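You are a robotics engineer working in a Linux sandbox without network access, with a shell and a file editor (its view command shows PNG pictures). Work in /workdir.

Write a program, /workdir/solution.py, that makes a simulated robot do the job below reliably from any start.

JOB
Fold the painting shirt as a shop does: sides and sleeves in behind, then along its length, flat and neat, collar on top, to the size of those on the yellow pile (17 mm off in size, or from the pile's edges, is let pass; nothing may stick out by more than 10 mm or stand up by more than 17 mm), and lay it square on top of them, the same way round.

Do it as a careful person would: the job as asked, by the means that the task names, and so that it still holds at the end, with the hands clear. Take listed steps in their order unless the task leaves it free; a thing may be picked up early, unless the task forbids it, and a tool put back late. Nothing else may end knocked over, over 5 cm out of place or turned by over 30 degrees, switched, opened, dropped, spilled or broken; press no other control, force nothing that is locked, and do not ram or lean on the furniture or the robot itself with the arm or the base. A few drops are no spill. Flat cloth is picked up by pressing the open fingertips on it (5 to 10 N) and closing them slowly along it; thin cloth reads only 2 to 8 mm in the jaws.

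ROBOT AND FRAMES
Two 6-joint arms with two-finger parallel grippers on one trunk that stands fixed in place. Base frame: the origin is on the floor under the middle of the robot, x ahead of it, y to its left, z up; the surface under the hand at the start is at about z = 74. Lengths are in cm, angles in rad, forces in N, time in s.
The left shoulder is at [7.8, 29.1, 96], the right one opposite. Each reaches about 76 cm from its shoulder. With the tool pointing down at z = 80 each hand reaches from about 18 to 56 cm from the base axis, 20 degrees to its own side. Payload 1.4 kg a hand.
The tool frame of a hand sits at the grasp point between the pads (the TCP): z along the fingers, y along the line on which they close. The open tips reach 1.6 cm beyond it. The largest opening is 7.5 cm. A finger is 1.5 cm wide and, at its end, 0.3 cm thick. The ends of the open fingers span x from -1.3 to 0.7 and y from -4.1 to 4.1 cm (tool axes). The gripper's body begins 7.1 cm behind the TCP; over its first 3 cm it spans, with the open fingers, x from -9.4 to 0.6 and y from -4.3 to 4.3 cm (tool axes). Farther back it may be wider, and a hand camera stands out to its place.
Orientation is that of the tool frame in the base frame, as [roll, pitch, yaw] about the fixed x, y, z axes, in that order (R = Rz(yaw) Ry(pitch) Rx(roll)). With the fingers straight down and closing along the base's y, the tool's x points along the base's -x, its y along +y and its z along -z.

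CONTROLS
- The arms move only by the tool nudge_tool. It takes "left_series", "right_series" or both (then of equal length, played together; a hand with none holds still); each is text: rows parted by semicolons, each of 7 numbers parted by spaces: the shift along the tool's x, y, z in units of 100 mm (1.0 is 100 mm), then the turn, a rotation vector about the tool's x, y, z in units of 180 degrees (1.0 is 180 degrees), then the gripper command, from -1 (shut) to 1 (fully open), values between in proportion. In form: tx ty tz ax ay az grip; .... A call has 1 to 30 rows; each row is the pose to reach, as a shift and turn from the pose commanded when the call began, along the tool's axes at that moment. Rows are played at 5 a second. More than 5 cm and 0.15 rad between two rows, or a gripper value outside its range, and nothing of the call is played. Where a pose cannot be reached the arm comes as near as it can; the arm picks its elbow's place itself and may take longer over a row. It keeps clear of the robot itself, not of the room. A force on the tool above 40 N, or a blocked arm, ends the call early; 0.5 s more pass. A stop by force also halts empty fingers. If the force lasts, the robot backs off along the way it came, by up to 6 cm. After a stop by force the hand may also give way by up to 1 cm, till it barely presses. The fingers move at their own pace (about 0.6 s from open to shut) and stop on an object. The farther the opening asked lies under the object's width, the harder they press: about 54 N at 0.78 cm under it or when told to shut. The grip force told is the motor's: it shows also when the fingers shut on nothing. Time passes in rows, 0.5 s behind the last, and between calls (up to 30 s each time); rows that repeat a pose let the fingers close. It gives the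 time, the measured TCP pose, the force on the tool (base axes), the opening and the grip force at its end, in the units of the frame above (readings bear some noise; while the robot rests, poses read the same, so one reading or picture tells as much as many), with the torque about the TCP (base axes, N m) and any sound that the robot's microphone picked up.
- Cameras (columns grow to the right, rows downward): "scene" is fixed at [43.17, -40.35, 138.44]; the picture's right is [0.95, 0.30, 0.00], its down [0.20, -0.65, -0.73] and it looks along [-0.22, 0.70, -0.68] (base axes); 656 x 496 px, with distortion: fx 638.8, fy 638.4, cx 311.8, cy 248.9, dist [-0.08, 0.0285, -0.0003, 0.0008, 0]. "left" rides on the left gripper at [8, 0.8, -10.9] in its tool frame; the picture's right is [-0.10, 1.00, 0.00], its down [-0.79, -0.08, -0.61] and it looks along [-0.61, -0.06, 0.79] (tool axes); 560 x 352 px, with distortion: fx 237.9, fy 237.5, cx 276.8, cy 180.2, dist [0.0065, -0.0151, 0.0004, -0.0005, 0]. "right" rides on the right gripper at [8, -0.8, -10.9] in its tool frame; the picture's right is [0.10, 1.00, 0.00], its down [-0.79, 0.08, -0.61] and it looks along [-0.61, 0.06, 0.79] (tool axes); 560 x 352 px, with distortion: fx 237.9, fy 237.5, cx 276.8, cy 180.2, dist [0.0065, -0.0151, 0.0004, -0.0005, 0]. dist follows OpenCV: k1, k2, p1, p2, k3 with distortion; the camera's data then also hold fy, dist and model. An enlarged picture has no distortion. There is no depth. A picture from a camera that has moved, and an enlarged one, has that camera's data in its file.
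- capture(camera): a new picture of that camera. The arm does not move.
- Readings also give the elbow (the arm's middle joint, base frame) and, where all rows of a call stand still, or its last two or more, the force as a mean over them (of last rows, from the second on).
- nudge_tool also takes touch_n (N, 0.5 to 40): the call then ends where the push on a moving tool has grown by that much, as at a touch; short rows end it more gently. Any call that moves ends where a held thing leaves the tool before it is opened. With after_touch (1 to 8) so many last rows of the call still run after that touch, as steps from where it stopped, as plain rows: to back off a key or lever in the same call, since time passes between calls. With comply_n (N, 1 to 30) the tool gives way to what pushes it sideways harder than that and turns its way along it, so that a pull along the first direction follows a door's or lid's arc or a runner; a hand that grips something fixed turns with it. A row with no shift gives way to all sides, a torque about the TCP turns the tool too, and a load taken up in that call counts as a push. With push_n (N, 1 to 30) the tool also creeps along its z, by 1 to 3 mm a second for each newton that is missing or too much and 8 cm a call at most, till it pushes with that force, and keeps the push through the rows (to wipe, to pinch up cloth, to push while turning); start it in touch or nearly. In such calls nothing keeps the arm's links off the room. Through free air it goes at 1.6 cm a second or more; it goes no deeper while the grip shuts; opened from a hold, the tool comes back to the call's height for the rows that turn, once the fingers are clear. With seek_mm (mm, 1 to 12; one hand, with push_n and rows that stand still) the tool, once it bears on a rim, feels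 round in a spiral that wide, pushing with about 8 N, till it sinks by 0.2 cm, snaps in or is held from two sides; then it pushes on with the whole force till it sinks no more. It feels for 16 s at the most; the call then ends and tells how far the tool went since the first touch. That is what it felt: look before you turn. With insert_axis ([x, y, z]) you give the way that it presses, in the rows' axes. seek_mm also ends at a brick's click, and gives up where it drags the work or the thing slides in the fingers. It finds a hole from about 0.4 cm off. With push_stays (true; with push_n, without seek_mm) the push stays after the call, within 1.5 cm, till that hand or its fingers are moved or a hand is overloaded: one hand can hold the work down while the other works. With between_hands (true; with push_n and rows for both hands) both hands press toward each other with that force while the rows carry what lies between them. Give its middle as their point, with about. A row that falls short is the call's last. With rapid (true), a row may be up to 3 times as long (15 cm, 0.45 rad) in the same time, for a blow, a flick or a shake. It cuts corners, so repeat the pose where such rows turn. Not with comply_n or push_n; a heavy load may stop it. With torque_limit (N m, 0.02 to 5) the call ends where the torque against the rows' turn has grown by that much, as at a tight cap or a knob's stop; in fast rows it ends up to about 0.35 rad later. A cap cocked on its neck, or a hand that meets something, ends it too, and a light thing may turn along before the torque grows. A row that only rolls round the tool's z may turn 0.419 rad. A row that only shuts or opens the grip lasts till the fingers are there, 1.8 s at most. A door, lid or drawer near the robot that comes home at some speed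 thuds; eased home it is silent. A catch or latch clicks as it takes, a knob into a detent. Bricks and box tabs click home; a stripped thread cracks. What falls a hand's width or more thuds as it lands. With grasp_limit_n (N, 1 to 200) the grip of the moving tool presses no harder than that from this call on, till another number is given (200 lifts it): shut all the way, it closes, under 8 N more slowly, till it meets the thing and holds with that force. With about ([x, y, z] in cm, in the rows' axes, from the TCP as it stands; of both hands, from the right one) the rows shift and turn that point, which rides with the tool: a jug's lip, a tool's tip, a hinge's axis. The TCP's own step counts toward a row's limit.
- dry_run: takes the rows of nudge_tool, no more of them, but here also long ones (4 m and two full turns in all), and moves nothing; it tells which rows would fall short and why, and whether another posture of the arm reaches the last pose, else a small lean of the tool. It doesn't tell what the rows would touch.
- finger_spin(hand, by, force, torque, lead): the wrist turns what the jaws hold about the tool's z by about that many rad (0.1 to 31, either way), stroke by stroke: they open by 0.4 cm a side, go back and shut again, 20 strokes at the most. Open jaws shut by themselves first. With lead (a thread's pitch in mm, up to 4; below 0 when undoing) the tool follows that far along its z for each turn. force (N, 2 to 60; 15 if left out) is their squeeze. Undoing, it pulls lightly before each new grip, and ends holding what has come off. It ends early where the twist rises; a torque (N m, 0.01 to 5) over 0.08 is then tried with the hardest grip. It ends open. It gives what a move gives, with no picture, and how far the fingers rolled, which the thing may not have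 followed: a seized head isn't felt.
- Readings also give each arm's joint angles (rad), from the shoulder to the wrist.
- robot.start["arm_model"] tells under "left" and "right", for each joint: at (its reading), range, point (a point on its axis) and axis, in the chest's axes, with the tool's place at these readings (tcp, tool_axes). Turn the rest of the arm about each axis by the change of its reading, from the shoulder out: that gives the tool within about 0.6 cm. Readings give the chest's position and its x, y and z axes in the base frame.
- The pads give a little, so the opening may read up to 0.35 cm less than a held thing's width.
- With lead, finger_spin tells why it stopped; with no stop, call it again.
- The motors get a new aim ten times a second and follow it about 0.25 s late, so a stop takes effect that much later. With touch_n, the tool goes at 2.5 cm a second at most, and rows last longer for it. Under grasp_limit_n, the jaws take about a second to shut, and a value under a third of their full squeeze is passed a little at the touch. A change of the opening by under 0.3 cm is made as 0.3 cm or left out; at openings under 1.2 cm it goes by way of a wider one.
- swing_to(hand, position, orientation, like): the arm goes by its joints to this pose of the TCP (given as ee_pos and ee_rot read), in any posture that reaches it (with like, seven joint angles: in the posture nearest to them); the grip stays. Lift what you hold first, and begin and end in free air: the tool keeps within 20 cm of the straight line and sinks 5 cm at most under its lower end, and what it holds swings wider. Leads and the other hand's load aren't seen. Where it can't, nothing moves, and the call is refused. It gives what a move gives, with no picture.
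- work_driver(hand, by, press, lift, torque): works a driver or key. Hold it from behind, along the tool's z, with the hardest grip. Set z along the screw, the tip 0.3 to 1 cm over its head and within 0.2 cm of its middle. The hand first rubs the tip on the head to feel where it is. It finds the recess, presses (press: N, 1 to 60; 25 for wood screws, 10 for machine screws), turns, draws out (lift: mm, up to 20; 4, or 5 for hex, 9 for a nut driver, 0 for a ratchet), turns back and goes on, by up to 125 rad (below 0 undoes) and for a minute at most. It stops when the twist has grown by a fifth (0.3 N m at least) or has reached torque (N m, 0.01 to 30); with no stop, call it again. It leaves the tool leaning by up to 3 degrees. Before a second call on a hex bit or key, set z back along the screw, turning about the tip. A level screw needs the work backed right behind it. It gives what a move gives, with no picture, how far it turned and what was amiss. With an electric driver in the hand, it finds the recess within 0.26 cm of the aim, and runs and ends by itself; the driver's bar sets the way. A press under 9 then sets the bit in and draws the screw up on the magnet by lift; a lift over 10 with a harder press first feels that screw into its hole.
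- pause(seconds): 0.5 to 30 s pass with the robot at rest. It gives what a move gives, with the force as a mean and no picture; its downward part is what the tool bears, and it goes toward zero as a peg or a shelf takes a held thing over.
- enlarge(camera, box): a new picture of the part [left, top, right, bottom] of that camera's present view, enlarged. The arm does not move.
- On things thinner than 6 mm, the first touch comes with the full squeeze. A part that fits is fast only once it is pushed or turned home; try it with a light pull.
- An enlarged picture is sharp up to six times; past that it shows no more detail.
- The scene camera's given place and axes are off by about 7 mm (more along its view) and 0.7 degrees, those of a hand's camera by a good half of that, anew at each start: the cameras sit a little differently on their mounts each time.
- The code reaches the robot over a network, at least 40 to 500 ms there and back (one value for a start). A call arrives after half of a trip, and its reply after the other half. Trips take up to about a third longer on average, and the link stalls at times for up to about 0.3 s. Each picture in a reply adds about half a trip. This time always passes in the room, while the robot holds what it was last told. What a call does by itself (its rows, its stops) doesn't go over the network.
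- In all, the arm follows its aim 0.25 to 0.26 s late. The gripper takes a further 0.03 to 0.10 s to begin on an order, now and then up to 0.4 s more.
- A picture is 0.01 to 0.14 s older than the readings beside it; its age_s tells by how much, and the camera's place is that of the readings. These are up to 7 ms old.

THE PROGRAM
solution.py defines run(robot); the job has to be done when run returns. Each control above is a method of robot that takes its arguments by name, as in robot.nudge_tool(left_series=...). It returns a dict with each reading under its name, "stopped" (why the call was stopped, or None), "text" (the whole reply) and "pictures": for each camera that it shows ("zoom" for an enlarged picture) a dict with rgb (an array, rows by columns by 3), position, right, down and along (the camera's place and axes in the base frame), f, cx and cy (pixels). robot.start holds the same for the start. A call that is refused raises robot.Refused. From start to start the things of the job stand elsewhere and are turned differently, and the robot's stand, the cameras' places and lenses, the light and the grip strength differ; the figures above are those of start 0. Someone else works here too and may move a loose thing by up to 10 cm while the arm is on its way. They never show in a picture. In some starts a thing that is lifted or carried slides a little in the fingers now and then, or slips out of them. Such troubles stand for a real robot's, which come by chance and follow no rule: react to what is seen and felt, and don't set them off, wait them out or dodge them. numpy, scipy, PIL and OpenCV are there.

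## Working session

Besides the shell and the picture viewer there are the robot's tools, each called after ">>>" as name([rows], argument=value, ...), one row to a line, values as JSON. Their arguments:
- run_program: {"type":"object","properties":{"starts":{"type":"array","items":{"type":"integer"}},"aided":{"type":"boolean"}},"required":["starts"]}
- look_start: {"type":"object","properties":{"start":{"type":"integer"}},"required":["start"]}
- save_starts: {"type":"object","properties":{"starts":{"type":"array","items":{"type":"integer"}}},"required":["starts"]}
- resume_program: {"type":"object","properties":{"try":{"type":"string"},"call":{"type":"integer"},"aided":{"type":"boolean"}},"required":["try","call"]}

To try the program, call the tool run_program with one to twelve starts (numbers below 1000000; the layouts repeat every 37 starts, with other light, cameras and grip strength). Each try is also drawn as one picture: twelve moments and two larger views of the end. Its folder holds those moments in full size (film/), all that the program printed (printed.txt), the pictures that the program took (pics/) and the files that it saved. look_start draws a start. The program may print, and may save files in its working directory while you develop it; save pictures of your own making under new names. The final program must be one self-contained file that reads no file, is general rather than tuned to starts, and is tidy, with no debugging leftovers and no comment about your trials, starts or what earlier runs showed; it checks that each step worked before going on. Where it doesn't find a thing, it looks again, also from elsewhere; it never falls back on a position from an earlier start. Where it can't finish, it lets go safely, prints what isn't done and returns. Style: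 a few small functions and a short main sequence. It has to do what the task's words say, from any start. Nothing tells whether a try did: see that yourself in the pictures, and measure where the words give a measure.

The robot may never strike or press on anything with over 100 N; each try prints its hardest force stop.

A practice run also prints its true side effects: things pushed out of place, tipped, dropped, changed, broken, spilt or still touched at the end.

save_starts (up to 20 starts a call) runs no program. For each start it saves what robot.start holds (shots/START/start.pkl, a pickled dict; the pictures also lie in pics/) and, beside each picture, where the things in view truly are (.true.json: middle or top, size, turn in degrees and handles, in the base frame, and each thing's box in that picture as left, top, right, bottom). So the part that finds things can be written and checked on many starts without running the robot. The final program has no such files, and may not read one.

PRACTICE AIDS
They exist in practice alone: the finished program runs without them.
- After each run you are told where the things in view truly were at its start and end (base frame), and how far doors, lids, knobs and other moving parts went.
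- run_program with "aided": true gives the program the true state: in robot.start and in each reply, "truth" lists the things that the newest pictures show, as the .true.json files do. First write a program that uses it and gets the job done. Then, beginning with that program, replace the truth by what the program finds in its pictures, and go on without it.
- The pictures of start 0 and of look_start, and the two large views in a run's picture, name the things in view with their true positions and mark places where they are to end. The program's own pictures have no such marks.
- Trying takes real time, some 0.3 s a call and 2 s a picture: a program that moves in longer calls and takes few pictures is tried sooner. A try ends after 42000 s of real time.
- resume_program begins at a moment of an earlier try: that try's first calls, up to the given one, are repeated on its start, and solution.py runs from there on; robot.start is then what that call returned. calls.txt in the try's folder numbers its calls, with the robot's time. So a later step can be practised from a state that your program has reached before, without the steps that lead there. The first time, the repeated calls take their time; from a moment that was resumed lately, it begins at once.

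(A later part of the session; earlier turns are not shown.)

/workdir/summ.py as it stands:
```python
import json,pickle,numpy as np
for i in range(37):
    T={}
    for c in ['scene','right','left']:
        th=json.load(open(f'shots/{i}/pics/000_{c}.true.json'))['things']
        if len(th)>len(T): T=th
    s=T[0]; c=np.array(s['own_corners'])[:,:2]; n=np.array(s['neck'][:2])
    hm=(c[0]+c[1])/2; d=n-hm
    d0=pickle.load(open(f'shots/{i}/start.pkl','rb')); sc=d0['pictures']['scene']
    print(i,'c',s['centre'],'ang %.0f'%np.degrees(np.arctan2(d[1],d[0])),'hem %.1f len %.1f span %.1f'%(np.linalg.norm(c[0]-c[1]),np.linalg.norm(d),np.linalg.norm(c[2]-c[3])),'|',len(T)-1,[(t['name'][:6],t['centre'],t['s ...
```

```bash
cd /workdir && cat src/dbg.py src/e6.py src/e4.py build.py crop.py mont.py mock.py common.py
```

```text
import pickle, time
def true_frame(truth):
    s=[t for t in truth if t['name']=='painting shirt'][0]
    c=np.array(s['own_corners']); hm=(c[0]+c[1])/2; v=c[3]-c[2]+c[0]-c[1]
    return Frame(hm[0],hm[1],np.arctan2(-v[0],v[1]))
LAY=[(44.9,9.9),(42.0,-0.6),(46.4,-3.0),(43.5,-10.2),(51.6,15.1),(52.3,-6.6),(46.9,5.5),(44.4,13.0),(47.2,1.3),(44.8,6.5),(43.8,2.5),(46.8,12.1),(42.5,4.7),(49.1,2.1),(47.1,0.0),(46.0,-1.4),(46.9,1.8),(46.2,0.1),(52.3,10.9),(50.9,6.9),(42.2,13.9),(50.7,8.5),(45.9,0.9),(43.9,2.6),(47.0,6.8),(43.1,6.0),(43.3,2.0),(46.9,2.2),(43.6,4.6),(43.9,6.9),(43.3,-2.7),(46.0,4.4),(45.7,1.2),(47.6,-4.3),(43.5,11.2),(52.8,6.2),(50.1,7.1)]
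def layout(robot):
    s=[t for t in robot.start['truth'] if t['name']=='painting shirt'][0]
    return int(np.linalg.norm(np.array(LAY)-s['centre'][:2],axis=1).argmin())
import builtins
def print(*a):
    with open('log.txt','a') as f: builtins.print(*a,file=f)
NS=[0]
def snap(rig,tag,cams=('scene','left','right'),S=None):
    for c in cams:
        r=rig.robot.capture(camera=c); p=r['pictures'][c]; NS[0]+=1
        cv2.imwrite('s%02d_%s_%s.png'%(NS[0],tag,c),p['rgb'][...,::-1])
    for t in r.get('truth',[]):
        if t['name']=='painting shirt' and S: print(tag,'t',rig.t,'corners',S.local(np.array(t['own_corners']+[t['neck']])).round(1).tolist(),'top',t['top_z'])
    return p
def top_view(rig,arm,p,z=CLOTH,x=(10,80),y=(-40,40),k=8):
    eye,view=arm.camera(arm.joints+arm.offset,arm.mount)
    a,b=np.meshgrid(np.arange(x[1],x[0],-1/k),np.arange(y[1],y[0],-1/k),indexing='ij')
    Y=(np.stack([a,b,a*0+z],-1)-eye)@view; n=Y[...,:2]/np.maximum(Y[...,2:],1e-3); r=np.minimum((n*n).sum(-1),3); d=p['dist']; n=n*(1+d[0]*r+d[1]*r*r)[...,None]
    im=cv2.remap(p['rgb'][...,::-1].copy(),np.float32(n[...,0]*p['f']+p['cx']),np.float32(n[...,1]*p['fy']+p['cy']),cv2.INTER_CUBIC)
    im[::10*k,::4]=255; im[::4,::10*k]=255
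    return im
def overview(rig,tag,S):
    for a in rig.arms: rig.park(a)
    snap(rig,tag,['scene'])
    m=S.at(23,0); a=rig.right; rig.swing(a,a.solve_view(m+[-8,-8,40],m,1.7)); p=snap(rig,tag,['right'],S)
    cv2.imwrite('top_%s.png'%tag,top_view(rig,a,p)); rig.park(a)
def resume_rig(robot):
    rig=Rig.__new__(Rig); rig.robot=robot; st=pickle.loads(STATE); rig.arms=[]
    for d in st['arms']:
        a=Arm.__new__(Arm); vars(a).update(d); a.read(robot.start); a.aim=a.joints; a.opening=a.width if a.width>1.2 else 0; rig.arms.append(a)
    rig.left,rig.right=rig.arms; rig.t=0
    return rig,st
class W(Frame):
    at=staticmethod(lambda *a:np.array([42,0,74.])); local=staticmethod(lambda p:p[:,:2])
def gaps(P):
    a,b=P; return min(gap_between((a,p),(b,q)) for p,q in zip(P[a],P[b]))
def seg(rig,P,i,j,w=0): rig.play({a:[(q,w) for q in P[a][i:j]] for a in P})
def look(rig,a,eye,target,roll,tag):
    try: rig.swing(a,a.solve_view(np.array(eye,float),np.array(target,float),roll))
    except rig.robot.Refused as e: print('look refused',tag)
    return snap(rig,tag,[a.name],W)
def show(path,idx):
    for i in idx:
        o=[]
        for a,q in path[i].items():
            p,r=a.forward(q+a.offset); o.append('%s %s y%s z%s'%(a.name[0],p.round(1),r[:,1].round(2),r[:,2].round(2)))
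        print(i,*o,'\n')
def save(rig,tag,**k):
    pickle.dump(dict(arms=[vars(a) for a in rig.arms],scene=getattr(rig,'scene',None),pile=(*rig.pile.origin[:2],rig.pile.angle),**k),open('state_%s.pkl'%tag,'wb'))
def survey(rig,m,tag,S=W,arms=None):
    V=[]
    for a in rig.arms:
        if a.aim is not PARKED: rig.park(a)
    follow(rig,[{a:a.shifted(a.aim,.1*UP) for a in rig.arms}],OPEN)
    V.append((rig.scene,snap(rig,tag,['scene']))); T=[]
    for a in arms or rig.arms:
        rig.swing(a,a.solve_view(m+[-8,6*a.side,40],m-[0,3*a.side,0],1.7)); p=snap(rig,tag,[a.name],S if a is rig.right else None)
        V.append((a.camera(a.joints+a.offset,a.mount),p)); T.append(top_view(rig,a,p,y=(-60,40))); rig.park(a)
    cv2.imwrite('top_%s.png'%tag,np.max(T,0)); pickle.dump(V,open('views_%s.pkl'%tag,'wb')); save(rig,tag); print(tag,'ends at',rig.t); return V[1:]
def true_pile(robot):
    p=[t for t in robot.start['truth'] if t['name'].startswith('folded')]; p=max(p,key=lambda t:t['centre'][2]) if p else dict(centre=[38,-46],yaw=-90)
    return Frame(*p['centre'][:2],np.radians(p['yaw']+90))
def work_place(S,side):
    m=S.at(21.5,0); ang=np.clip(S.angle,.17,.26); x=max(m[0]-4,min(m[0],43))
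    T=Frame(*(np.array([x,9+.8*(x-43),0])-21.5*heading(ang))[:2],ang)
    drag=min(side*(T.at(a,0)-S.at(a,0))[1] for a in (0,43))
    return Frame(T.origin[0],T.origin[1]+side*max(0,2-drag),ang)
def side_rows(S,T,side,b,tilt,end,top):
    keys=np.array([[*F.at(0,side*(b-d),h),F.angle,-side*t] for F,d,h,t in
        ((S,0,0,0),(S,2,5,0),(S,11,top-2,0),(T,16,top,0),(T,15.5,14.5,0),(T,6,5.5,tilt*.7),(T,end,1.2,tilt),(T,end-2,4,tilt),(T,end-2,10,tilt/2))])
    return between(keys,[2,4,2+int(np.linalg.norm(keys[3,:3]-keys[2,:3])/4),1,5,3,2,2])
def side_fold(rig,P,w,F):
    pinch(rig,P[0],w,F)
    follow(rig,P[1:-4]); print([a.width for a in rig.arms]); follow(rig,P[-5:],2.5)
def length_fold(rig,S,edges,E,z,w,F,inset):
    e={s:edges[s].mean() for s in edges}; ang=S.angle+(np.diff(edges[1])-np.diff(edges[-1]))[0]/86
    c=S.at(21,(e[1]-e[-1])/2); b=(e[1]+e[-1])/2-inset; A=E.angle-np.pi/2; A0=ang-np.pi/2
    def k(d,h,t): return [*E.at(d-11.45,0,h+z),A,t]
    keys=np.array([[*c,A0,0],[*(c+8*UP),A0,0],[*(c+(23+z)*UP),A0,0],k(22,23,0),k(20,18,0),k(7,6,.2),k(2.7,2,.3),k(.7,5,.3),k(.7,10,.2)])
    P=plan(rig,between(keys,[3,5,12,2,6,3,2,2]),[{rig.left:-b,rig.right:b}])
    pinch(rig,P[0],w,F); snap(rig,'Cpin',['left','right'])
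    follow(rig,P[1:21]); snap(rig,'Cup'); print([a.width for a in rig.arms])
    follow(rig,P[21:-4]); snap(rig,'Cdn'); follow(rig,P[-5:],3)
# side: opening, force, b, tilt, end, top | length: opening, force, inset, lateral offset from the pile
VAR={0:(4,8,9,.4,0,18, 4.5,9,1.5,0),23:(4,8,9,0,0,18, 4.5,9,1,0),34:(4,8,9,.4,.7,18, 4.5,12,1.5,0),7:(3.4,8,9,.2,0,18, 3.5,9,1.3,0),
     31:(4,8,9,.2,0,17, 4.5,9,1.3,10),32:(4,8,9,0,.7,18, 5.5,9,1.3,23),22:(4,8,9,.2,-.5,18, 4.5,6,1.3,10),9:(4,8,9,.2,0,19, 4.5,9,2,5),
     6:(4,6,9,.2,0,18, 4.5,9,1,23),3:(4,10,9,.2,0,18, 4.5,9,1.3,23),8:(4.5,8,9,.4,0,18, 5,9,1.3,14),35:(4,8,9,.2,0,18, 4.5,9,1.3,5)}
def run(robot):
    rig=Rig(robot); v=VAR.get(layout(robot),VAR[32]); print(v); t=time.time(); rig.pile=p=true_pile(robot)
    S=find_shirt(rig); ends=[{rig.left:39.8,rig.right:2.8},{rig.left:2.8,rig.right:39.8}]
    try:
        survey(rig,p.at(0,0,4),'P',arms=[rig.right])
        side=-1 if S.origin[1]>13 and S.origin[0]<26 else 1
        T=work_place(S,side); print('T',side,T.origin[:2].round(1),np.degrees(T.angle).round(1))
        side_fold(rig,plan(rig,side_rows(S,T,side,v[2],v[3],2,v[5]),ends),*v[:2])
        S,e=measure_folds(rig,survey(rig,T.at(22,0),'A',T),T,[side])
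        side_fold(rig,plan(rig,side_rows(S,S,-side,*v[2:6]),ends),*v[:2])
        S,e=measure_folds(rig,survey(rig,S.at(22,0),'B',S),S,[1,-1])
        E=Frame(*p.at(0,v[9])[:2],p.angle) if v[9]<20 else Frame(38,p.origin[1]+28,p.angle)
        length_fold(rig,S,e,E,4.2*(v[9]<20),*v[6:9]); survey(rig,E.at(0,0),'C',p,arms=[rig.right])
    except (Failed,robot.Refused) as e: print('FAIL',e)
    print('real',time.time()-t)
def run(robot):
    rig,_=resume_rig(robot); R=rig.right; L=rig.left; rig.pile=Frame(33,-45.5,np.radians(-27))
    E=Frame(38,-8,np.radians(85)); A=E.angle-np.pi/2
    def k(a,h,t): return [*E.at(a,0,h),A,t]
    keys=np.array([[39.2,0,74.3,0,0],[39.2,0,84,0,0],[39.2,0,98,0,0],k(14,23,0),k(10,17,0),k(-3,6,.2),k(-9,2,.3),k(-11,4,.3),k(-11,10,.2)])
    P,e=trace(rig,{L:(-9.1,np.pi),R:(9.1,0)},between(keys,[5,7,7,4,8,4,2,3])); print(e.round(1))
    pinch(rig,P[0],4.5,9); snap(rig,'pin')
    follow(rig,P[1:20]); snap(rig,'up',S=W)
    follow(rig,P[20:36]); snap(rig,'dn',S=W)
    follow(rig,P[35:],2.5); rig.park(R); rig.park(L)
    snap(rig,'end',['scene'],S=W); look(rig,R,[25,-20,95],E.at(0,0),0,'end')
"build.py parts... [state.pkl]: joins src parts into solution.py"
import sys,pickle,json,numpy as np
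out=''
for p in sys.argv[1:]:
    if p.endswith('.pkl'): out+='\nSTATE=%r\n'%open(p,'rb').read()
    elif '=' in p: out+='\n'+p+'\n'
    else: out+=open(f'/workdir/src/{p}.py').read()
open('/workdir/solution.py','w').write(out)
"crop.py RUN TAG [cols] [size]: top views round the cloth, one per start"
import sys,glob,pickle,cv2,numpy as np,solution as s
run,tag=sys.argv[1:3]; cols=int(sys.argv[3]) if len(sys.argv)>3 else 6; ims=[]
for f in sorted(glob.glob(f'/workdir/runs/{run}_start*/views_{tag}.pkl')):
    (eye,view),p=pickle.load(open(f,'rb'))[-1]; t=f.split('_')[-1][:-4]; big=t[0] in 'AB'; z=74.4 if big else 78.2
    d=view@[0,-.36,1]; m=eye+d*(74-eye[2])/d[2]-[0,3,0]; hx,hy,k=(27,20,7.5) if big else (17,17,13)
    a,b=np.meshgrid(m[0]-np.arange(-hx,hx,1/k),m[1]-np.arange(-hy,hy,1/k),indexing='ij')
    Y=(np.stack([a,b,a*0+z],-1)-eye)@view; n=Y[...,:2]/np.maximum(Y[...,2:],1e-3); r=np.minimum((n*n).sum(-1),3); d=p['dist']; n=n*(1+d[0]*r+d[1]*r*r)[...,None]
    im=cv2.remap(p['rgb'][...,::-1].copy(),np.float32(n[...,0]*p['f']+p['cx']),np.float32(n[...,1]*p['fy']+p['cy']),cv2.INTER_CUBIC)
    cv2.putText(im,f.split('/')[-2]+' '+t,(4,14),0,.5,(0,0,255),1); ims.append(im)
ims+=[ims[0]*0]*(-len(ims)%cols)
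cv2.imwrite('/workdir/pics/%s.png'%tag[0],np.vstack([np.hstack(ims[i:i+cols]) for i in range(0,len(ims),cols)]))
import sys,cv2,numpy as np
def mont(files,out,cols=3,w=600):
    ims=[]
    for f in files:
        a=cv2.imread(f); a=cv2.resize(a,(w,int(a.shape[0]*w/a.shape[1])),interpolation=cv2.INTER_AREA if w<a.shape[1] else cv2.INTER_CUBIC)
        cv2.putText(a,'/'.join(f.split('/')[-3:]).replace('pics/','').replace('runs/','')[:-4],(4,14),0,.45,(0,0,255),1); ims.append(a)
    rows=[]
    for i in range(0,len(ims),cols):
        r=ims[i:i+cols]; h=max(a.shape[0] for a in r)
        r=[np.pad(a,((0,h-a.shape[0]),(0,0),(0,0))) for a in r]+[np.zeros((h,w,3),np.uint8)]*(cols-len(r))
        rows.append(np.hstack(r))
    cv2.imwrite(out,np.vstack(rows))
if __name__=='__main__': mont(sys.argv[3:],'/workdir/pics/m.png',int(sys.argv[1]),int(sys.argv[2]))
"kinematic stand-in: checks that plans exist and rows are legal"
import solution as s, pickle, json, numpy as np, sys, os
class Mock:
    class Refused(Exception): pass
    def __init__(m,i):
        m.start=pickle.load(open(f'/workdir/shots/{i}/start.pkl','rb'))
        m.start['truth']=max((json.load(open(f'/workdir/shots/{i}/pics/000_{c}.true.json'))['things'] for c in ('scene','left','right')),key=len); m.t=0
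    def swing_to(m,**k): return dict(stopped=None,text='',t=m.t)
    def nudge_tool(m,**k):
        for n,v in k.items():
            if 'series' in n:
                r=np.array([[0]*7]+[[float(x) for x in row.split()] for row in v.split(';')]); R=s.Rotation.from_rotvec(r[:,3:6]*np.pi)
                assert np.linalg.norm(np.diff(r[:,:3],axis=0),axis=1).max()<.5 and (R[1:]*R[:-1].inv()).magnitude().max()<.15 and abs(r[:,6]).max()<=1 and len(r)<=31
        m.t+=len(r)*.2+.5
        return dict(stopped=None,text='',t=m.t)
def take(rig,reply,moved):
    rig.t=reply['t']
    for a in rig.arms:
        a.joints=a.aim; a.force=np.array([0,0,max(0,20*(74.1-a.pose()[0][2]))]); a.width=max(a.opening,.39)
s.Rig.take=take; s.snap=lambda *a,**k:None; s.survey=lambda rig,*a,**k:[rig.park(x) for x in rig.arms]
s.find_shirt=lambda rig:s.true_frame(rig.robot.start['truth'])
s.print=lambda *a: None if str(a[0]) in ('press','shut','real') or isinstance(a[0],list) else print(*a,end=' | ')
s.measure_folds=lambda rig,v,S,sides:(S,{k:np.array([9.45,9.45]) for k in sides})
if __name__=='__main__':
    for i in (map(int,sys.argv[1:]) if len(sys.argv)>1 else s.VAR): print('\n',i,end=' '); s.run(Mock(i))
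import solution as s, pickle, json, numpy as np, time
np.set_printoptions(linewidth=200,suppress=True,precision=2)
def load(i):
    class R: start=pickle.load(open(f'/workdir/shots/{i}/start.pkl','rb'))
    T=max((json.load(open(f'/workdir/shots/{i}/pics/000_{c}.true.json'))['things'] for c in ('scene','left','right')),key=len)
    rig=s.Rig(R); p=T[1] if len(T)>1 else dict(centre=[38,-46],yaw=-90)
    rig.pile=s.Frame(*p['centre'][:2],np.radians(p['yaw']+90)); return rig,s.true_frame(T)
```

```bash
cd /workdir && export OMP_NUM_THREADS=1 && python summ.py; python crop.py 016 B 6; python crop.py 016 C 4; ls runs/016_start23 runs/016_start23/film; cat runs/016_start23/log.txt
```

```text
0 c [44.9, 9.9, 74.2] ang 15 hem 33.3 len 43.5 span 50.5 | 2 [('folded', [33.4, -36.1, 77.1], [18.9, 22.9, 2.1], -114.0)] [] [ 43. -40. 138.]
1 c [42.0, -0.6, 74.2] ang -3 hem 33.2 len 43.5 span 50.5 | 2 [('folded', [41.3, -46.1, 77.1], [18.9, 22.9, 2.1], -103.0)] [] [ 27.  37. 143.]
2 c [46.4, -3.0, 74.2] ang 7 hem 33.4 len 43.4 span 50.5 | 2 [('folded', [32.7, -49.2, 77.1], [18.9, 22.9, 2.1], -85.0)] [] [ 69. -36. 140.]
3 c [43.5, -10.2, 74.2] ang 3 hem 33.3 len 43.5 span 50.5 | 2 [('folded', [36.2, -46.3, 77.1], [18.9, 22.9, 2.1], -106.0)] [] [ 69. -10. 145.]
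4 c [51.6, 15.1, 74.2] ang 1 hem 33.3 len 43.5 span 50.5 | 2 [('folded', [38.6, -28.6, 77.1], [18.9, 22.9, 2.1], -60.0)] [] [ 59.  47. 142.]
5 c [52.3, -6.6, 74.2] ang 8 hem 33.3 len 43.4 span 50.5 | 2 [('folded', [40.0, -48.8, 77.1], [18.9, 22.9, 2.1], -114.0)] [] [ 77. -38. 137.]
6 c [46.9, 5.5, 74.2] ang -1 hem 33.2 len 43.5 span 50.4 | 2 [('folded', [44.1, -38.4, 77.1], [18.9, 22.9, 2.1], -95.0)] [] [ 71.  39. 132.]
7 c [44.4, 13.0, 74.2] ang -4 hem 33.3 len 43.4 span 50.5 | 2 [('folded', [32.8, -21.8, 77.1], [18.9, 22.9, 2.1], -91.0)] [] [ -9.  52. 126.]
8 c [47.2, 1.3, 74.2] ang 26 hem 33.2 len 43.4 span 50.4 | 2 [('folded', [34.0, -45.3, 77.1], [18.9, 22.9, 2.1], -120.0)] [] [ 72.  -7. 146.]
9 c [44.8, 6.5, 74.2] ang -5 hem 33.3 len 43.4 span 50.5 | 2 [('folded', [33.3, -33.7, 77.1], [18.9, 22.9, 2.1], -81.0)] [] [ 69.   2. 147.]
10 c [43.8, 2.5, 74.2] ang -5 hem 33.3 len 43.4 span 50.5 | 2 [('folded', [37.6, -37.9, 77.1], [18.9, 22.9, 2.1], -73.0)] [] [ 60. -36. 135.]
11 c [46.8, 12.1, 74.2] ang 8 hem 33.3 len 43.4 span 50.5 | 2 [('folded', [49.5, -32.7, 77.1], [18.9, 22.9, 2.1], -78.0)] [] [ 75. -39. 126.]
12 c [42.5, 4.7, 74.2] ang -0 hem 33.3 len 43.5 span 50.4 | 2 [('folded', [42.4, -41.3, 77.1], [18.9, 22.9, 2.1], -108.0)] [] [ 29. -53. 129.]
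13 c [49.1, 2.1, 74.2] ang 5 hem 33.3 len 43.4 span 50.5 | 2 [('folded', [37.8, -43.6, 77.1], [18.9, 22.9, 2.1], -78.0)] [] [ 70. -18. 145.]
14 c [47.1, 0.0, 74.2] ang 11 hem 33.3 len 43.4 span 50.4 | 2 [('folded', [45.3, -45.6, 77.1], [18.9, 22.9, 2.1], -114.0)] [] [ 71.   5. 145.]
15 c [46.0, -1.4, 74.2] ang 4 hem 33.3 len 43.4 span 50.4 | 0 [] [] [ 31. -48. 136.]
16 c [46.9, 1.8, 74.2] ang 5 hem 33.3 len 43.4 span 50.4 | 2 [('folded', [31.0, -31.7, 77.1], [18.9, 22.9, 2.1], -90.0)] [] [ 61. -47. 129.]
17 c [46.2, 0.1, 74.2] ang 18 hem 33.3 len 43.5 span 50.4 | 2 [('folded', [34.7, -46.4, 77.1], [18.9, 22.9, 2.1], -107.0)] [] [ 68. -36. 136.]
18 c [52.3, 10.9, 74.2] ang 5 hem 33.3 len 43.4 span 50.4 | 2 [('folded', [45.1, -35.5, 77.1], [18.9, 22.9, 2.1], -97.0)] [] [ 79. -25. 135.]
19 c [50.9, 6.9, 74.2] ang 8 hem 33.3 len 43.4 span 50.4 | 2 [('folded', [40.7, -43.8, 77.1], [18.9, 22.9, 2.1], -68.0)] [] [ 42. -55. 131.]
20 c [42.2, 13.9, 74.2] ang -4 hem 33.3 len 43.4 span 50.4 | 2 [('folded', [36.1, -37.0, 77.1], [18.9, 22.9, 2.1], -87.0)] [] [ 66.  28. 144.]
21 c [50.7, 8.5, 74.2] ang 16 hem 33.3 len 43.5 span 50.4 | 2 [('folded', [41.0, -35.5, 77.1], [18.9, 22.9, 2.1], -60.0)] [] [ 66. -46. 126.]
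22 c [45.9, 0.9, 74.2] ang 10 hem 33.3 len 43.5 span 50.4 | 2 [('folded', [32.9, -40.6, 77.1], [18.9, 22.9, 2.1], -112.0)] [] [ 71.  26. 139.]
23 c [43.9, 2.6, 74.2] ang 8 hem 33.2 len 43.5 span 50.5 | 2 [('folded', [31.0, -32.4, 77.1], [18.9, 22.9, 2.1], -90.0)] [] [ 72.  14. 142.]
24 c [47.0, 6.8, 74.2] ang 17 hem 33.3 len 43.4 span 50.5 | 2 [('folded', [29.8, -37.6, 77.1], [18.9, 22.9, 2.1], -81.0)] [] [ 72. -15. 144.]
25 c [43.1, 6.0, 74.2] ang 12 hem 33.3 len 43.5 span 50.5 | 2 [('folded', [35.4, -41.6, 77.1], [18.9, 22.9, 2.1], -77.0)] [] [ 46. -54. 126.]
26 c [43.3, 2.0, 74.2] ang -4 hem 33.3 len 43.4 span 50.4 | 2 [('folded', [31.2, -41.9, 77.1], [18.9, 22.9, 2.1], -75.0)] [] [ 41. -59. 124.]
27 c [46.9, 2.2, 74.2] ang 5 hem 33.3 len 43.4 span 50.5 | 2 [('folded', [39.0, -41.1, 77.1], [18.9, 22.9, 2.1], -93.0)] [] [ 56. -43. 137.]
28 c [43.6, 4.6, 74.2] ang -8 hem 33.3 len 43.5 span 50.4 | 2 [('folded', [37.7, -42.9, 77.1], [18.9, 22.9, 2.1], -68.0)] [] [ 68. -26. 138.]
29 c [43.9, 6.9, 74.2] ang 13 hem 33.3 len 43.4 span 50.5 | 2 [('folded', [31.8, -35.1, 77.1], [18.9, 22.9, 2.1], -109.0)] [] [ 42. -32. 144.]
30 c [43.3, -2.7, 74.2] ang -2 hem 33.3 len 43.4 span 50.4 | 2 [('folded', [33.6, -38.9, 77.1], [18.9, 22.9, 2.1], -84.0)] [] [-25. -72. 140.]
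31 c [46.0, 4.4, 74.2] ang 5 hem 33.3 len 43.4 span 50.5 | 2 [('folded', [37.5, -32.8, 77.1], [18.9, 22.9, 2.1], -84.0)] [] [ 76.   8. 142.]
32 c [45.7, 1.2, 74.2] ang 11 hem 33.4 len 43.4 span 50.4 | 2 [('folded', [33.0, -45.5, 77.1], [18.9, 22.9, 2.1], -117.0)] [] [ 68.  17. 144.]
33 c [47.6, -4.3, 74.2] ang 9 hem 33.3 len 43.5 span 50.5 | 2 [('folded', [34.3, -43.5, 77.1], [18.9, 22.9, 2.1], -92.0)] [] [ 66. -41. 139.]
34 c [43.5, 11.2, 74.2] ang 13 hem 33.3 len 43.4 span 50.6 | 2 [('folded', [34.5, -37.1, 77.1], [18.9, 22.9, 2.1], -106.0)] [] [ 72.  19. 142.]
35 c [52.8, 6.2, 74.2] ang 16 hem 33.3 len 43.4 span 50.5 | 2 [('folded', [39.8, -34.8, 77.1], [18.9, 22.9, 2.1], -102.0)] [] [ 31. -48. 139.]
36 c [50.1, 7.1, 74.2] ang -6 hem 33.4 len 43.5 span 50.4 | 2 [('folded', [44.0, -39.5, 77.1], [18.9, 22.9, 2.1], -64.0)] [] [ 77.   4. 145.]
runs/016_start23:
calls.txt
film
film.png
log.txt
pics
printed.txt
s01_P_scene.png
s02_P_right.png
s03_A_scene.png
s04_A_left.png
s05_A_right.png
s06_B_scene.png
s07_B_left.png
s08_B_right.png
s09_Cpin_left.png
s10_Cpin_right.png
s11_Cup_scene.png
s12_Cup_left.png
s13_Cup_right.png
s14_Cdn_scene.png
s15_Cdn_left.png
s16_Cdn_right.png
s17_C_scene.png
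s18_C_right.png
solution.py
state_A.pkl
state_B.pkl
state_C.pkl
state_P.pkl
top_A.png
top_B.png
top_C.png
top_P.png
views_A.pkl
views_B.pkl
views_C.pkl
views_P.pkl

runs/016_start23/film:
00_0s.png
01_17s.png
02_29s.png
03_38s.png
04_50s.png
05_68s.png
06_80s.png
07_106s.png
08_116s.png
09_141s.png
10_147s.png
11_161s.png
(4, 8, 9, 0, 0, 18, 4.5, 9, 1, 0)
left [ 0.6  0.6 -1.5 -0.8 -0.3  0. ] [ 0.74 -0.3  -0.4 ] [-0.1  0.4 -0. ]
right [-1.9  0.2  0.3 -0.2 -1.9  1.2] [-0.33  0.32 -0.25] [ 0.2  0.3 -0.1]
miss [0.4 0.2 0.4 0.1 0.4 0.2 0.2 0.2 0.2 0.2 0.3 0.3 0.4 0.1 0.1 0.7 1.6]
P t 39.4 corners [[18.6, 15.8], [23.3, -17.1], [58.8, -20.8], [51.7, 29.2], [64.0, 5.5]] top 74.8
P ends at 41.7
T 1 [21.7  5.3] 9.7
plan 1 0.9 1.1 21 0.7 gap 4.9
press left -0.40 0.33 8.8 right -0.40 0.57 9.4
shut 54.4 left 0.29 [ 0.7 -0.2  0.3] right 0.32 [-0.3  0.2  0.5]
[0.29, 0.32]
A t 73.3 corners [[0.5, 1.9], [0.1, -16.8], [34.9, -25.1], [34.7, -1.8], [42.8, 0.1]] top 76.2
A ends at 75.4
folds [22.6  4.4] 11.7 [8.6 8.5] [-1.1 -0.4  0.1  1. ]
plan 1 0.9 1.3 9 0.7 gap 5.1
press left -0.40 0.54 6.3 right -0.40 0.15 10.4
STOP stopped in row 5 (right hand): the held thing left the tool; the commanded pose is now the measured one ['left_ft_force: [-0.8, -0.5, 2.6]', 'left_grip_width: 0.55', 'left_finger_force: 1.3', 'right_ft_force: [0.0, 0.1, 3.5]', 'right_grip_width: 0.55', 'right_finger_force: 0.5']
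shut 93.0 left 0.27 [ 1.2 -0.4  0.5] right 0.27 [-0.2  0.2  0.1]
[0.27, 0.27]
B t 115.7 corners [[-0.3, 0.1], [-1.1, -5.7], [33.1, 2.9], [34.8, -4.5], [41.6, -1.0]] top 76.4
B ends at 117.8
folds [22.6  3. ] 12.0 [8.2 8.2 9.7 8.2] [-1.6 -0.3  0.2  1. ]
plan 3 1.1 1.3 31 1.3 gap 3.8
press left -0.40 0.20 12.8 right -0.40 0.38 2.8
press left -0.19 0.20 8.7 right -0.83 0.27 7.4
shut 132.9 left 0.36 [ 0.3 -0.   0.2] right 0.21 [0.5 0.9 0.3]
[0.34, 0.21]
C t 158.2 corners [[7.9, 6.3], [6.2, -7.4], [7.5, -3.0], [5.8, 0.4], [12.0, 1.7]] top 82.1
C ends at 160.3
real 1225.5025231838226
```

View /workdir/start0/pics/000_scene.png

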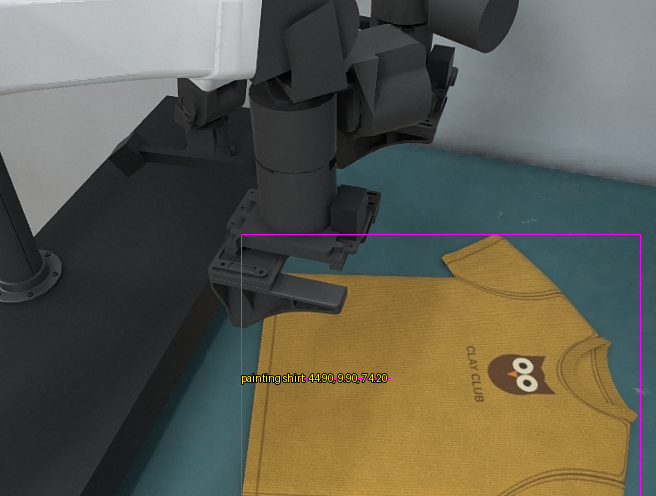

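View /workdir/pics/B.png

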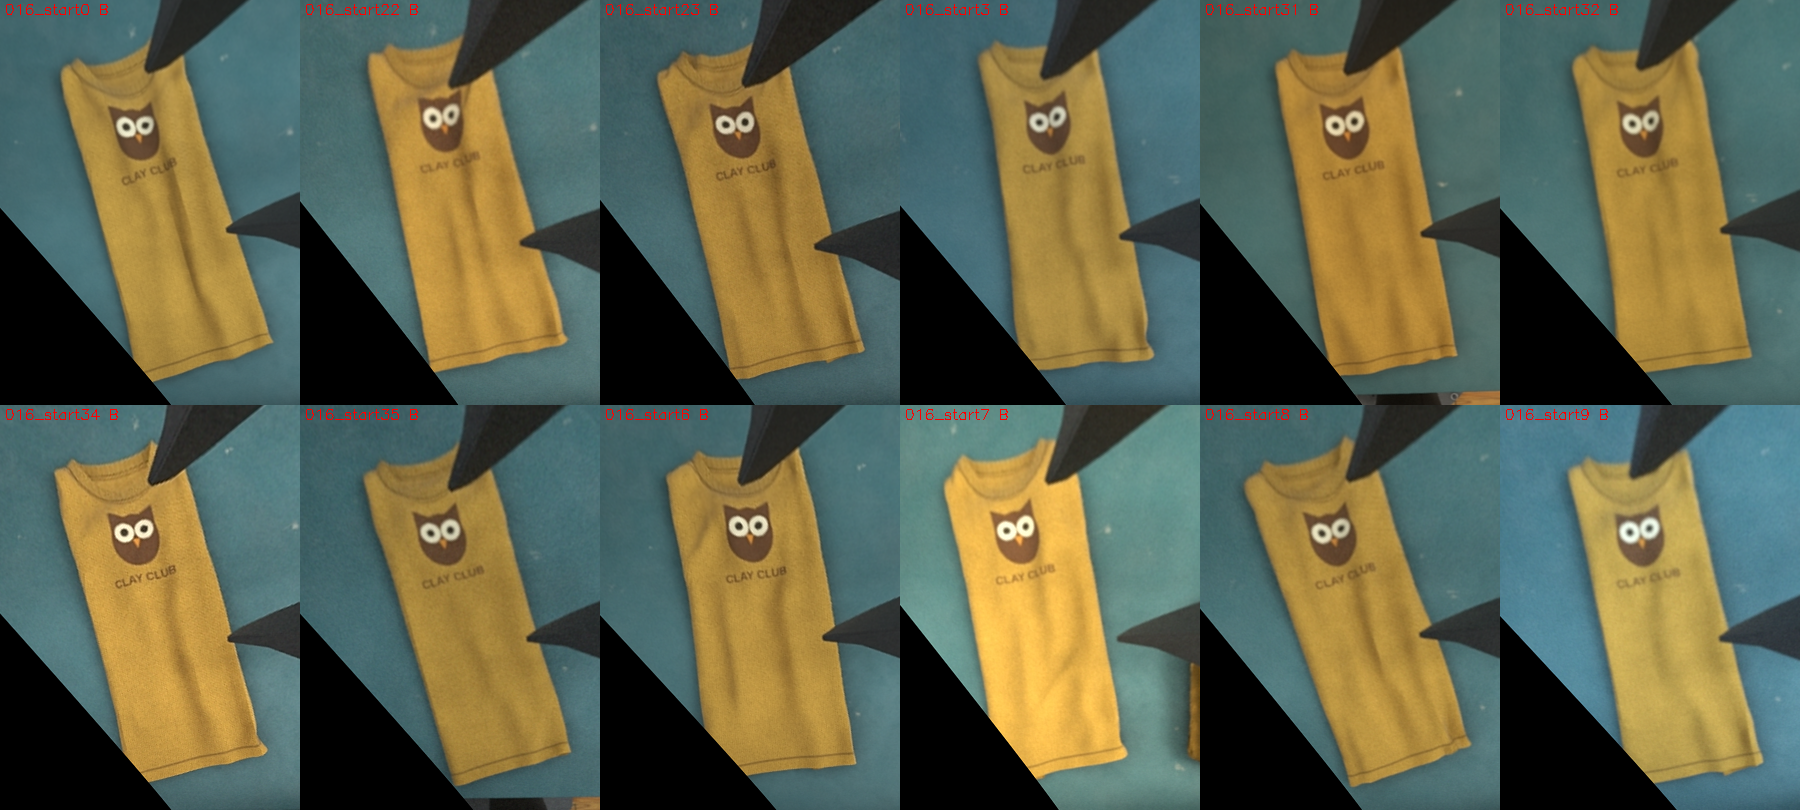

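View /workdir/pics/C.png

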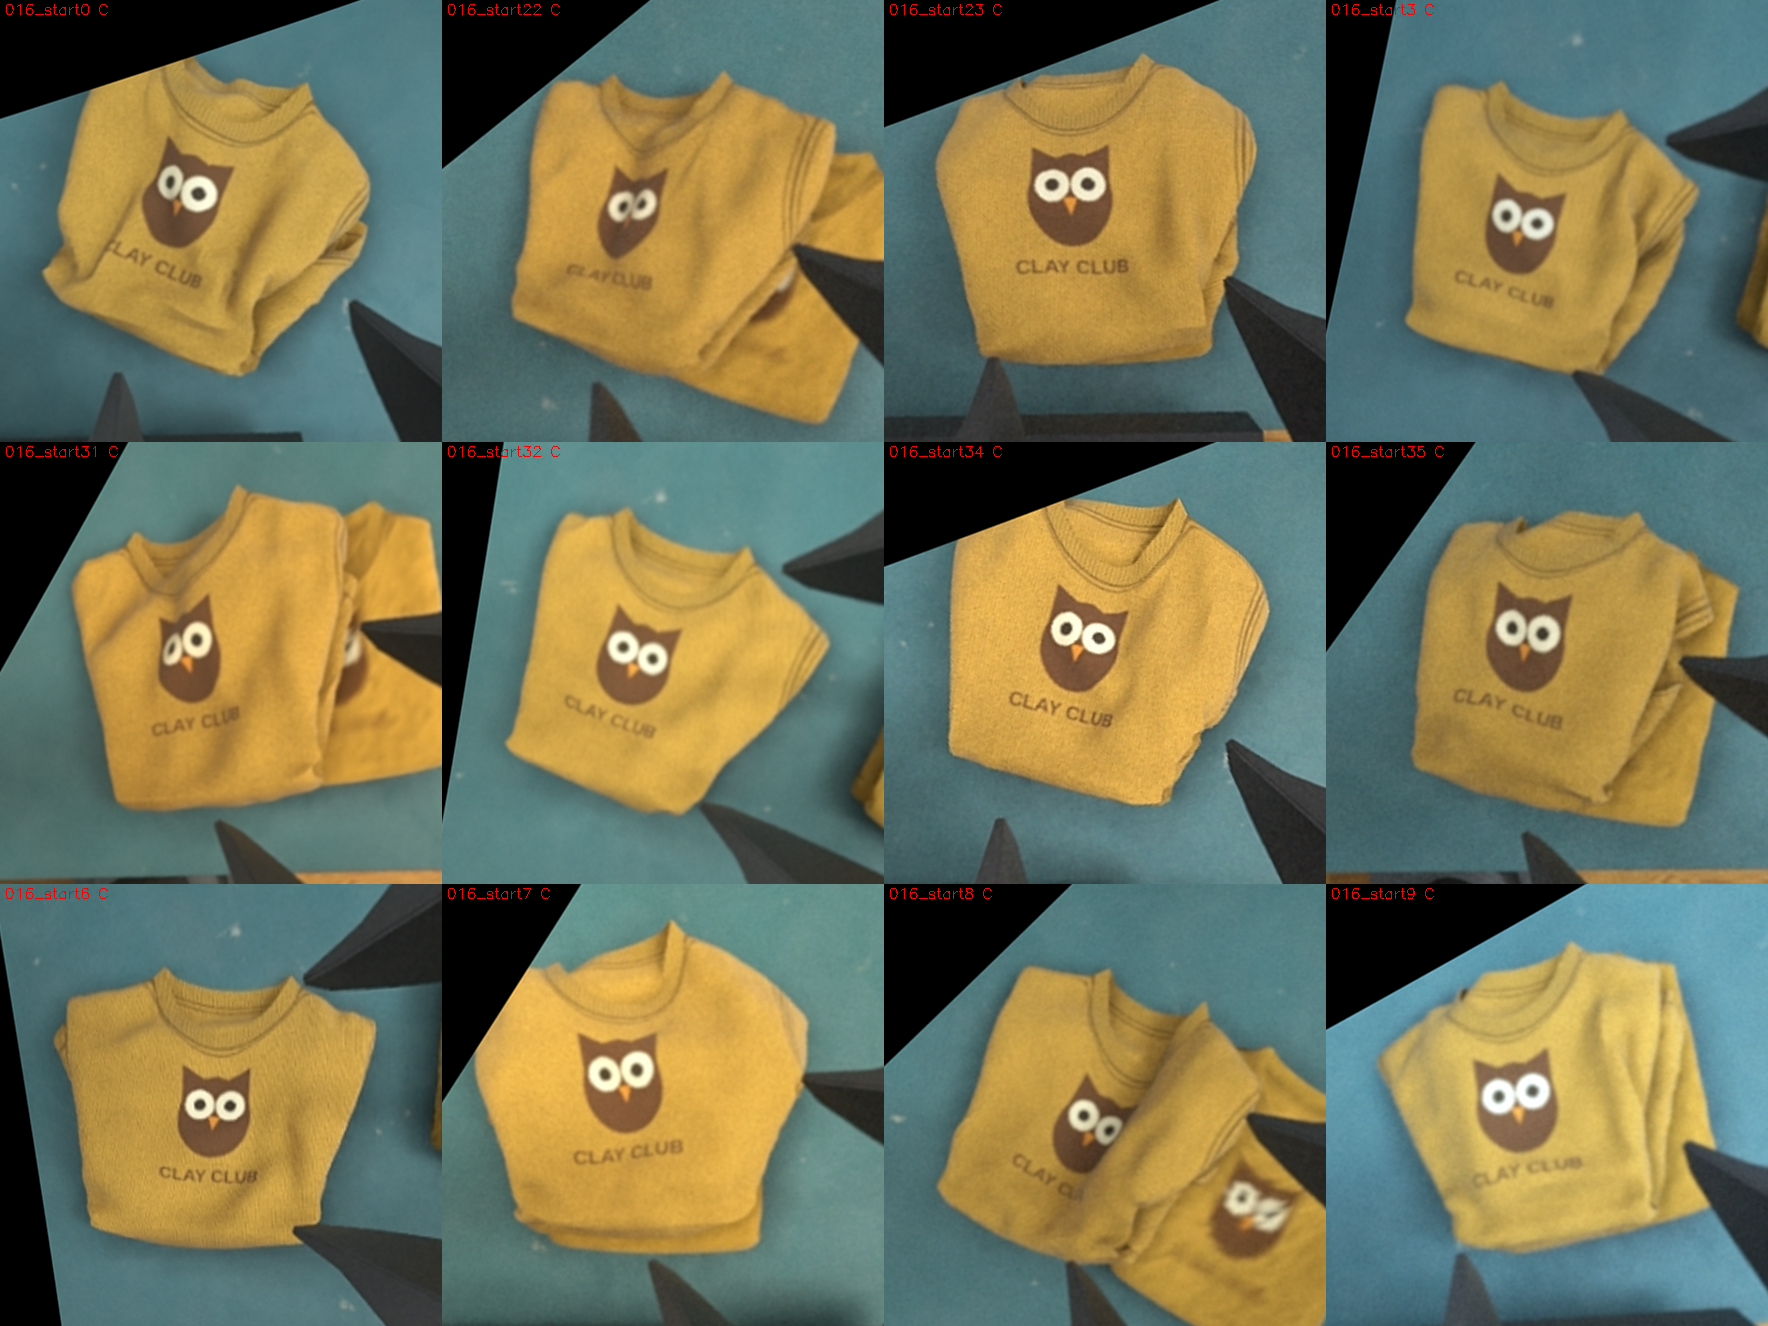

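View /workdir/runs/016_start23/film.png

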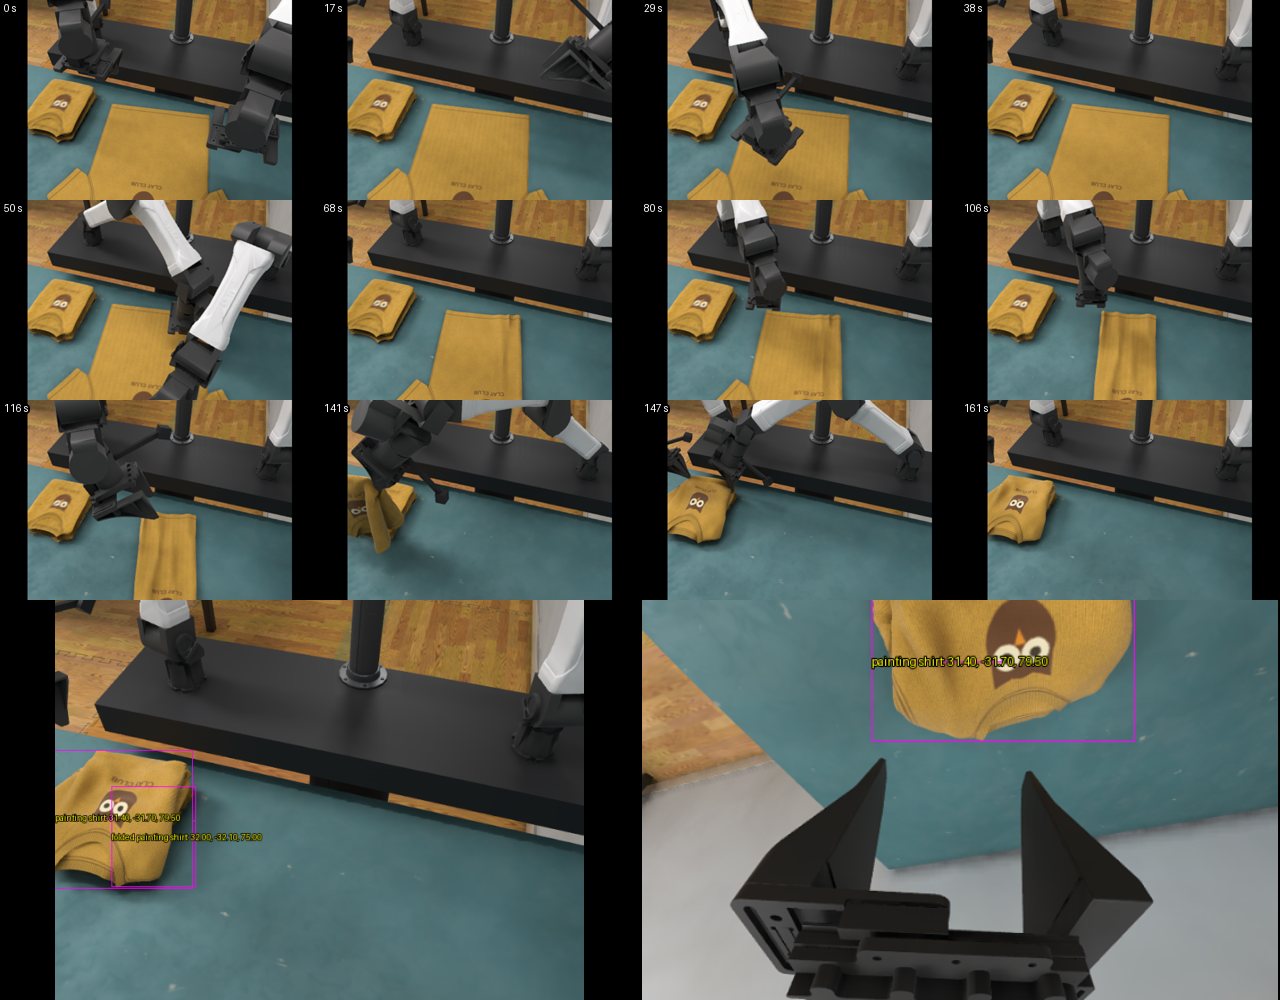

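```bash
cd /workdir && python mont.py 3 560 runs/016_start{32,6,3}/s1[123]_Cup_*.png; grep -h "^shut\|^B t\|^C t\|^folds" runs/016_start{32,6,3}/log.txt
```

```text
shut 43.2 left 0.34 [ 0.5 -0.1  0. ] right 0.50 [-0.3  0.2  0.5]
folds [21.9  5.3] 11.0 [7.6 7.7] [-1.2 -0.5  0.1  0.5]
shut 75.4 left 0.45 [ 1.1 -0.2  0.1] right 0.50 [-0.1  0.2  0.2]
B t 93.9 corners [[2.2, 0.1], [1.6, -3.5], [36.1, 3.4], [36.0, -7.2], [44.4, -1.5]] top 76.7
folds [22.2  6.6] 8.9 [ 6.4  6.3 10.6  9.7] [-1.4 -0.2  0.2  0.7]
shut 116.2 left 0.62 [ 0.1 -0.1  0.1] right 0.67 [0.5 1.1 0.4]
C t 139.7 corners [[-1.1, 34.3], [-2.2, 19.2], [0.3, 24.8], [-1.9, 27.0], [2.8, 31.4]] top 77.9
shut 44.2 left 0.32 [ 0.8 -0.3  0.5] right 0.32 [-0.1  0.3  0.4]
folds [22.3  8.3] 9.0 [8.9 9.2] [-1.3 -0.6  0.1  0.3]
shut 80.3 left 0.28 [ 1.1 -0.3  0.7] right 0.32 [-0.2  0.1  0.2]
B t 100.7 corners [[0.9, 3.9], [0.8, -4.9], [34.9, 2.4], [34.4, -4.6], [43.4, -2.1]] top 76.6
folds [22.5  9.7] 8.1 [ 7.3  6.7 12.3 11. ] [-2.  -0.2  0.1  0.4]
shut 116.3 left 0.35 [ 0.2 -0.1  0.2] right 0.53 [0.4 1.1 0.4]
C t 133.7 corners [[-1.7, 40.5], [-0.5, 19.7], [-1.2, 25.9], [-3.3, 28.8], [2.3, 27.6]] top 77.9
shut 53.2 left 0.38 [ 1.  -0.5  0.1] right 0.34 [-0.2  0.3  0.6]
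folds [21.   5.4] 9.4 [7.4 8. ] [-0.8 -0.4  0.1  0.7]
shut 84.5 left 0.27 [ 1.2 -0.3  0.1] right 0.21 [-0.2  0.3  0.4]
B t 104.7 corners [[0.7, 0.2], [0.8, -5.7], [34.6, 1.8], [33.9, -6.5], [43.1, -3.3]] top 76.5
folds [21.5  7.7] 5.9 [ 5.1  4.8 12.6  9.9] [-1.2 -0.3  0.2  0.8]
shut 118.2 left 0.40 [ 0.6 -0.6  0.1] right 0.36 [0.4 1.1 0.8]
C t 138.0 corners [[-0.8, 31.0], [-1.1, 18.0], [1.0, 25.9], [-2.2, 24.7], [3.7, 28.4]] top 78.0
```

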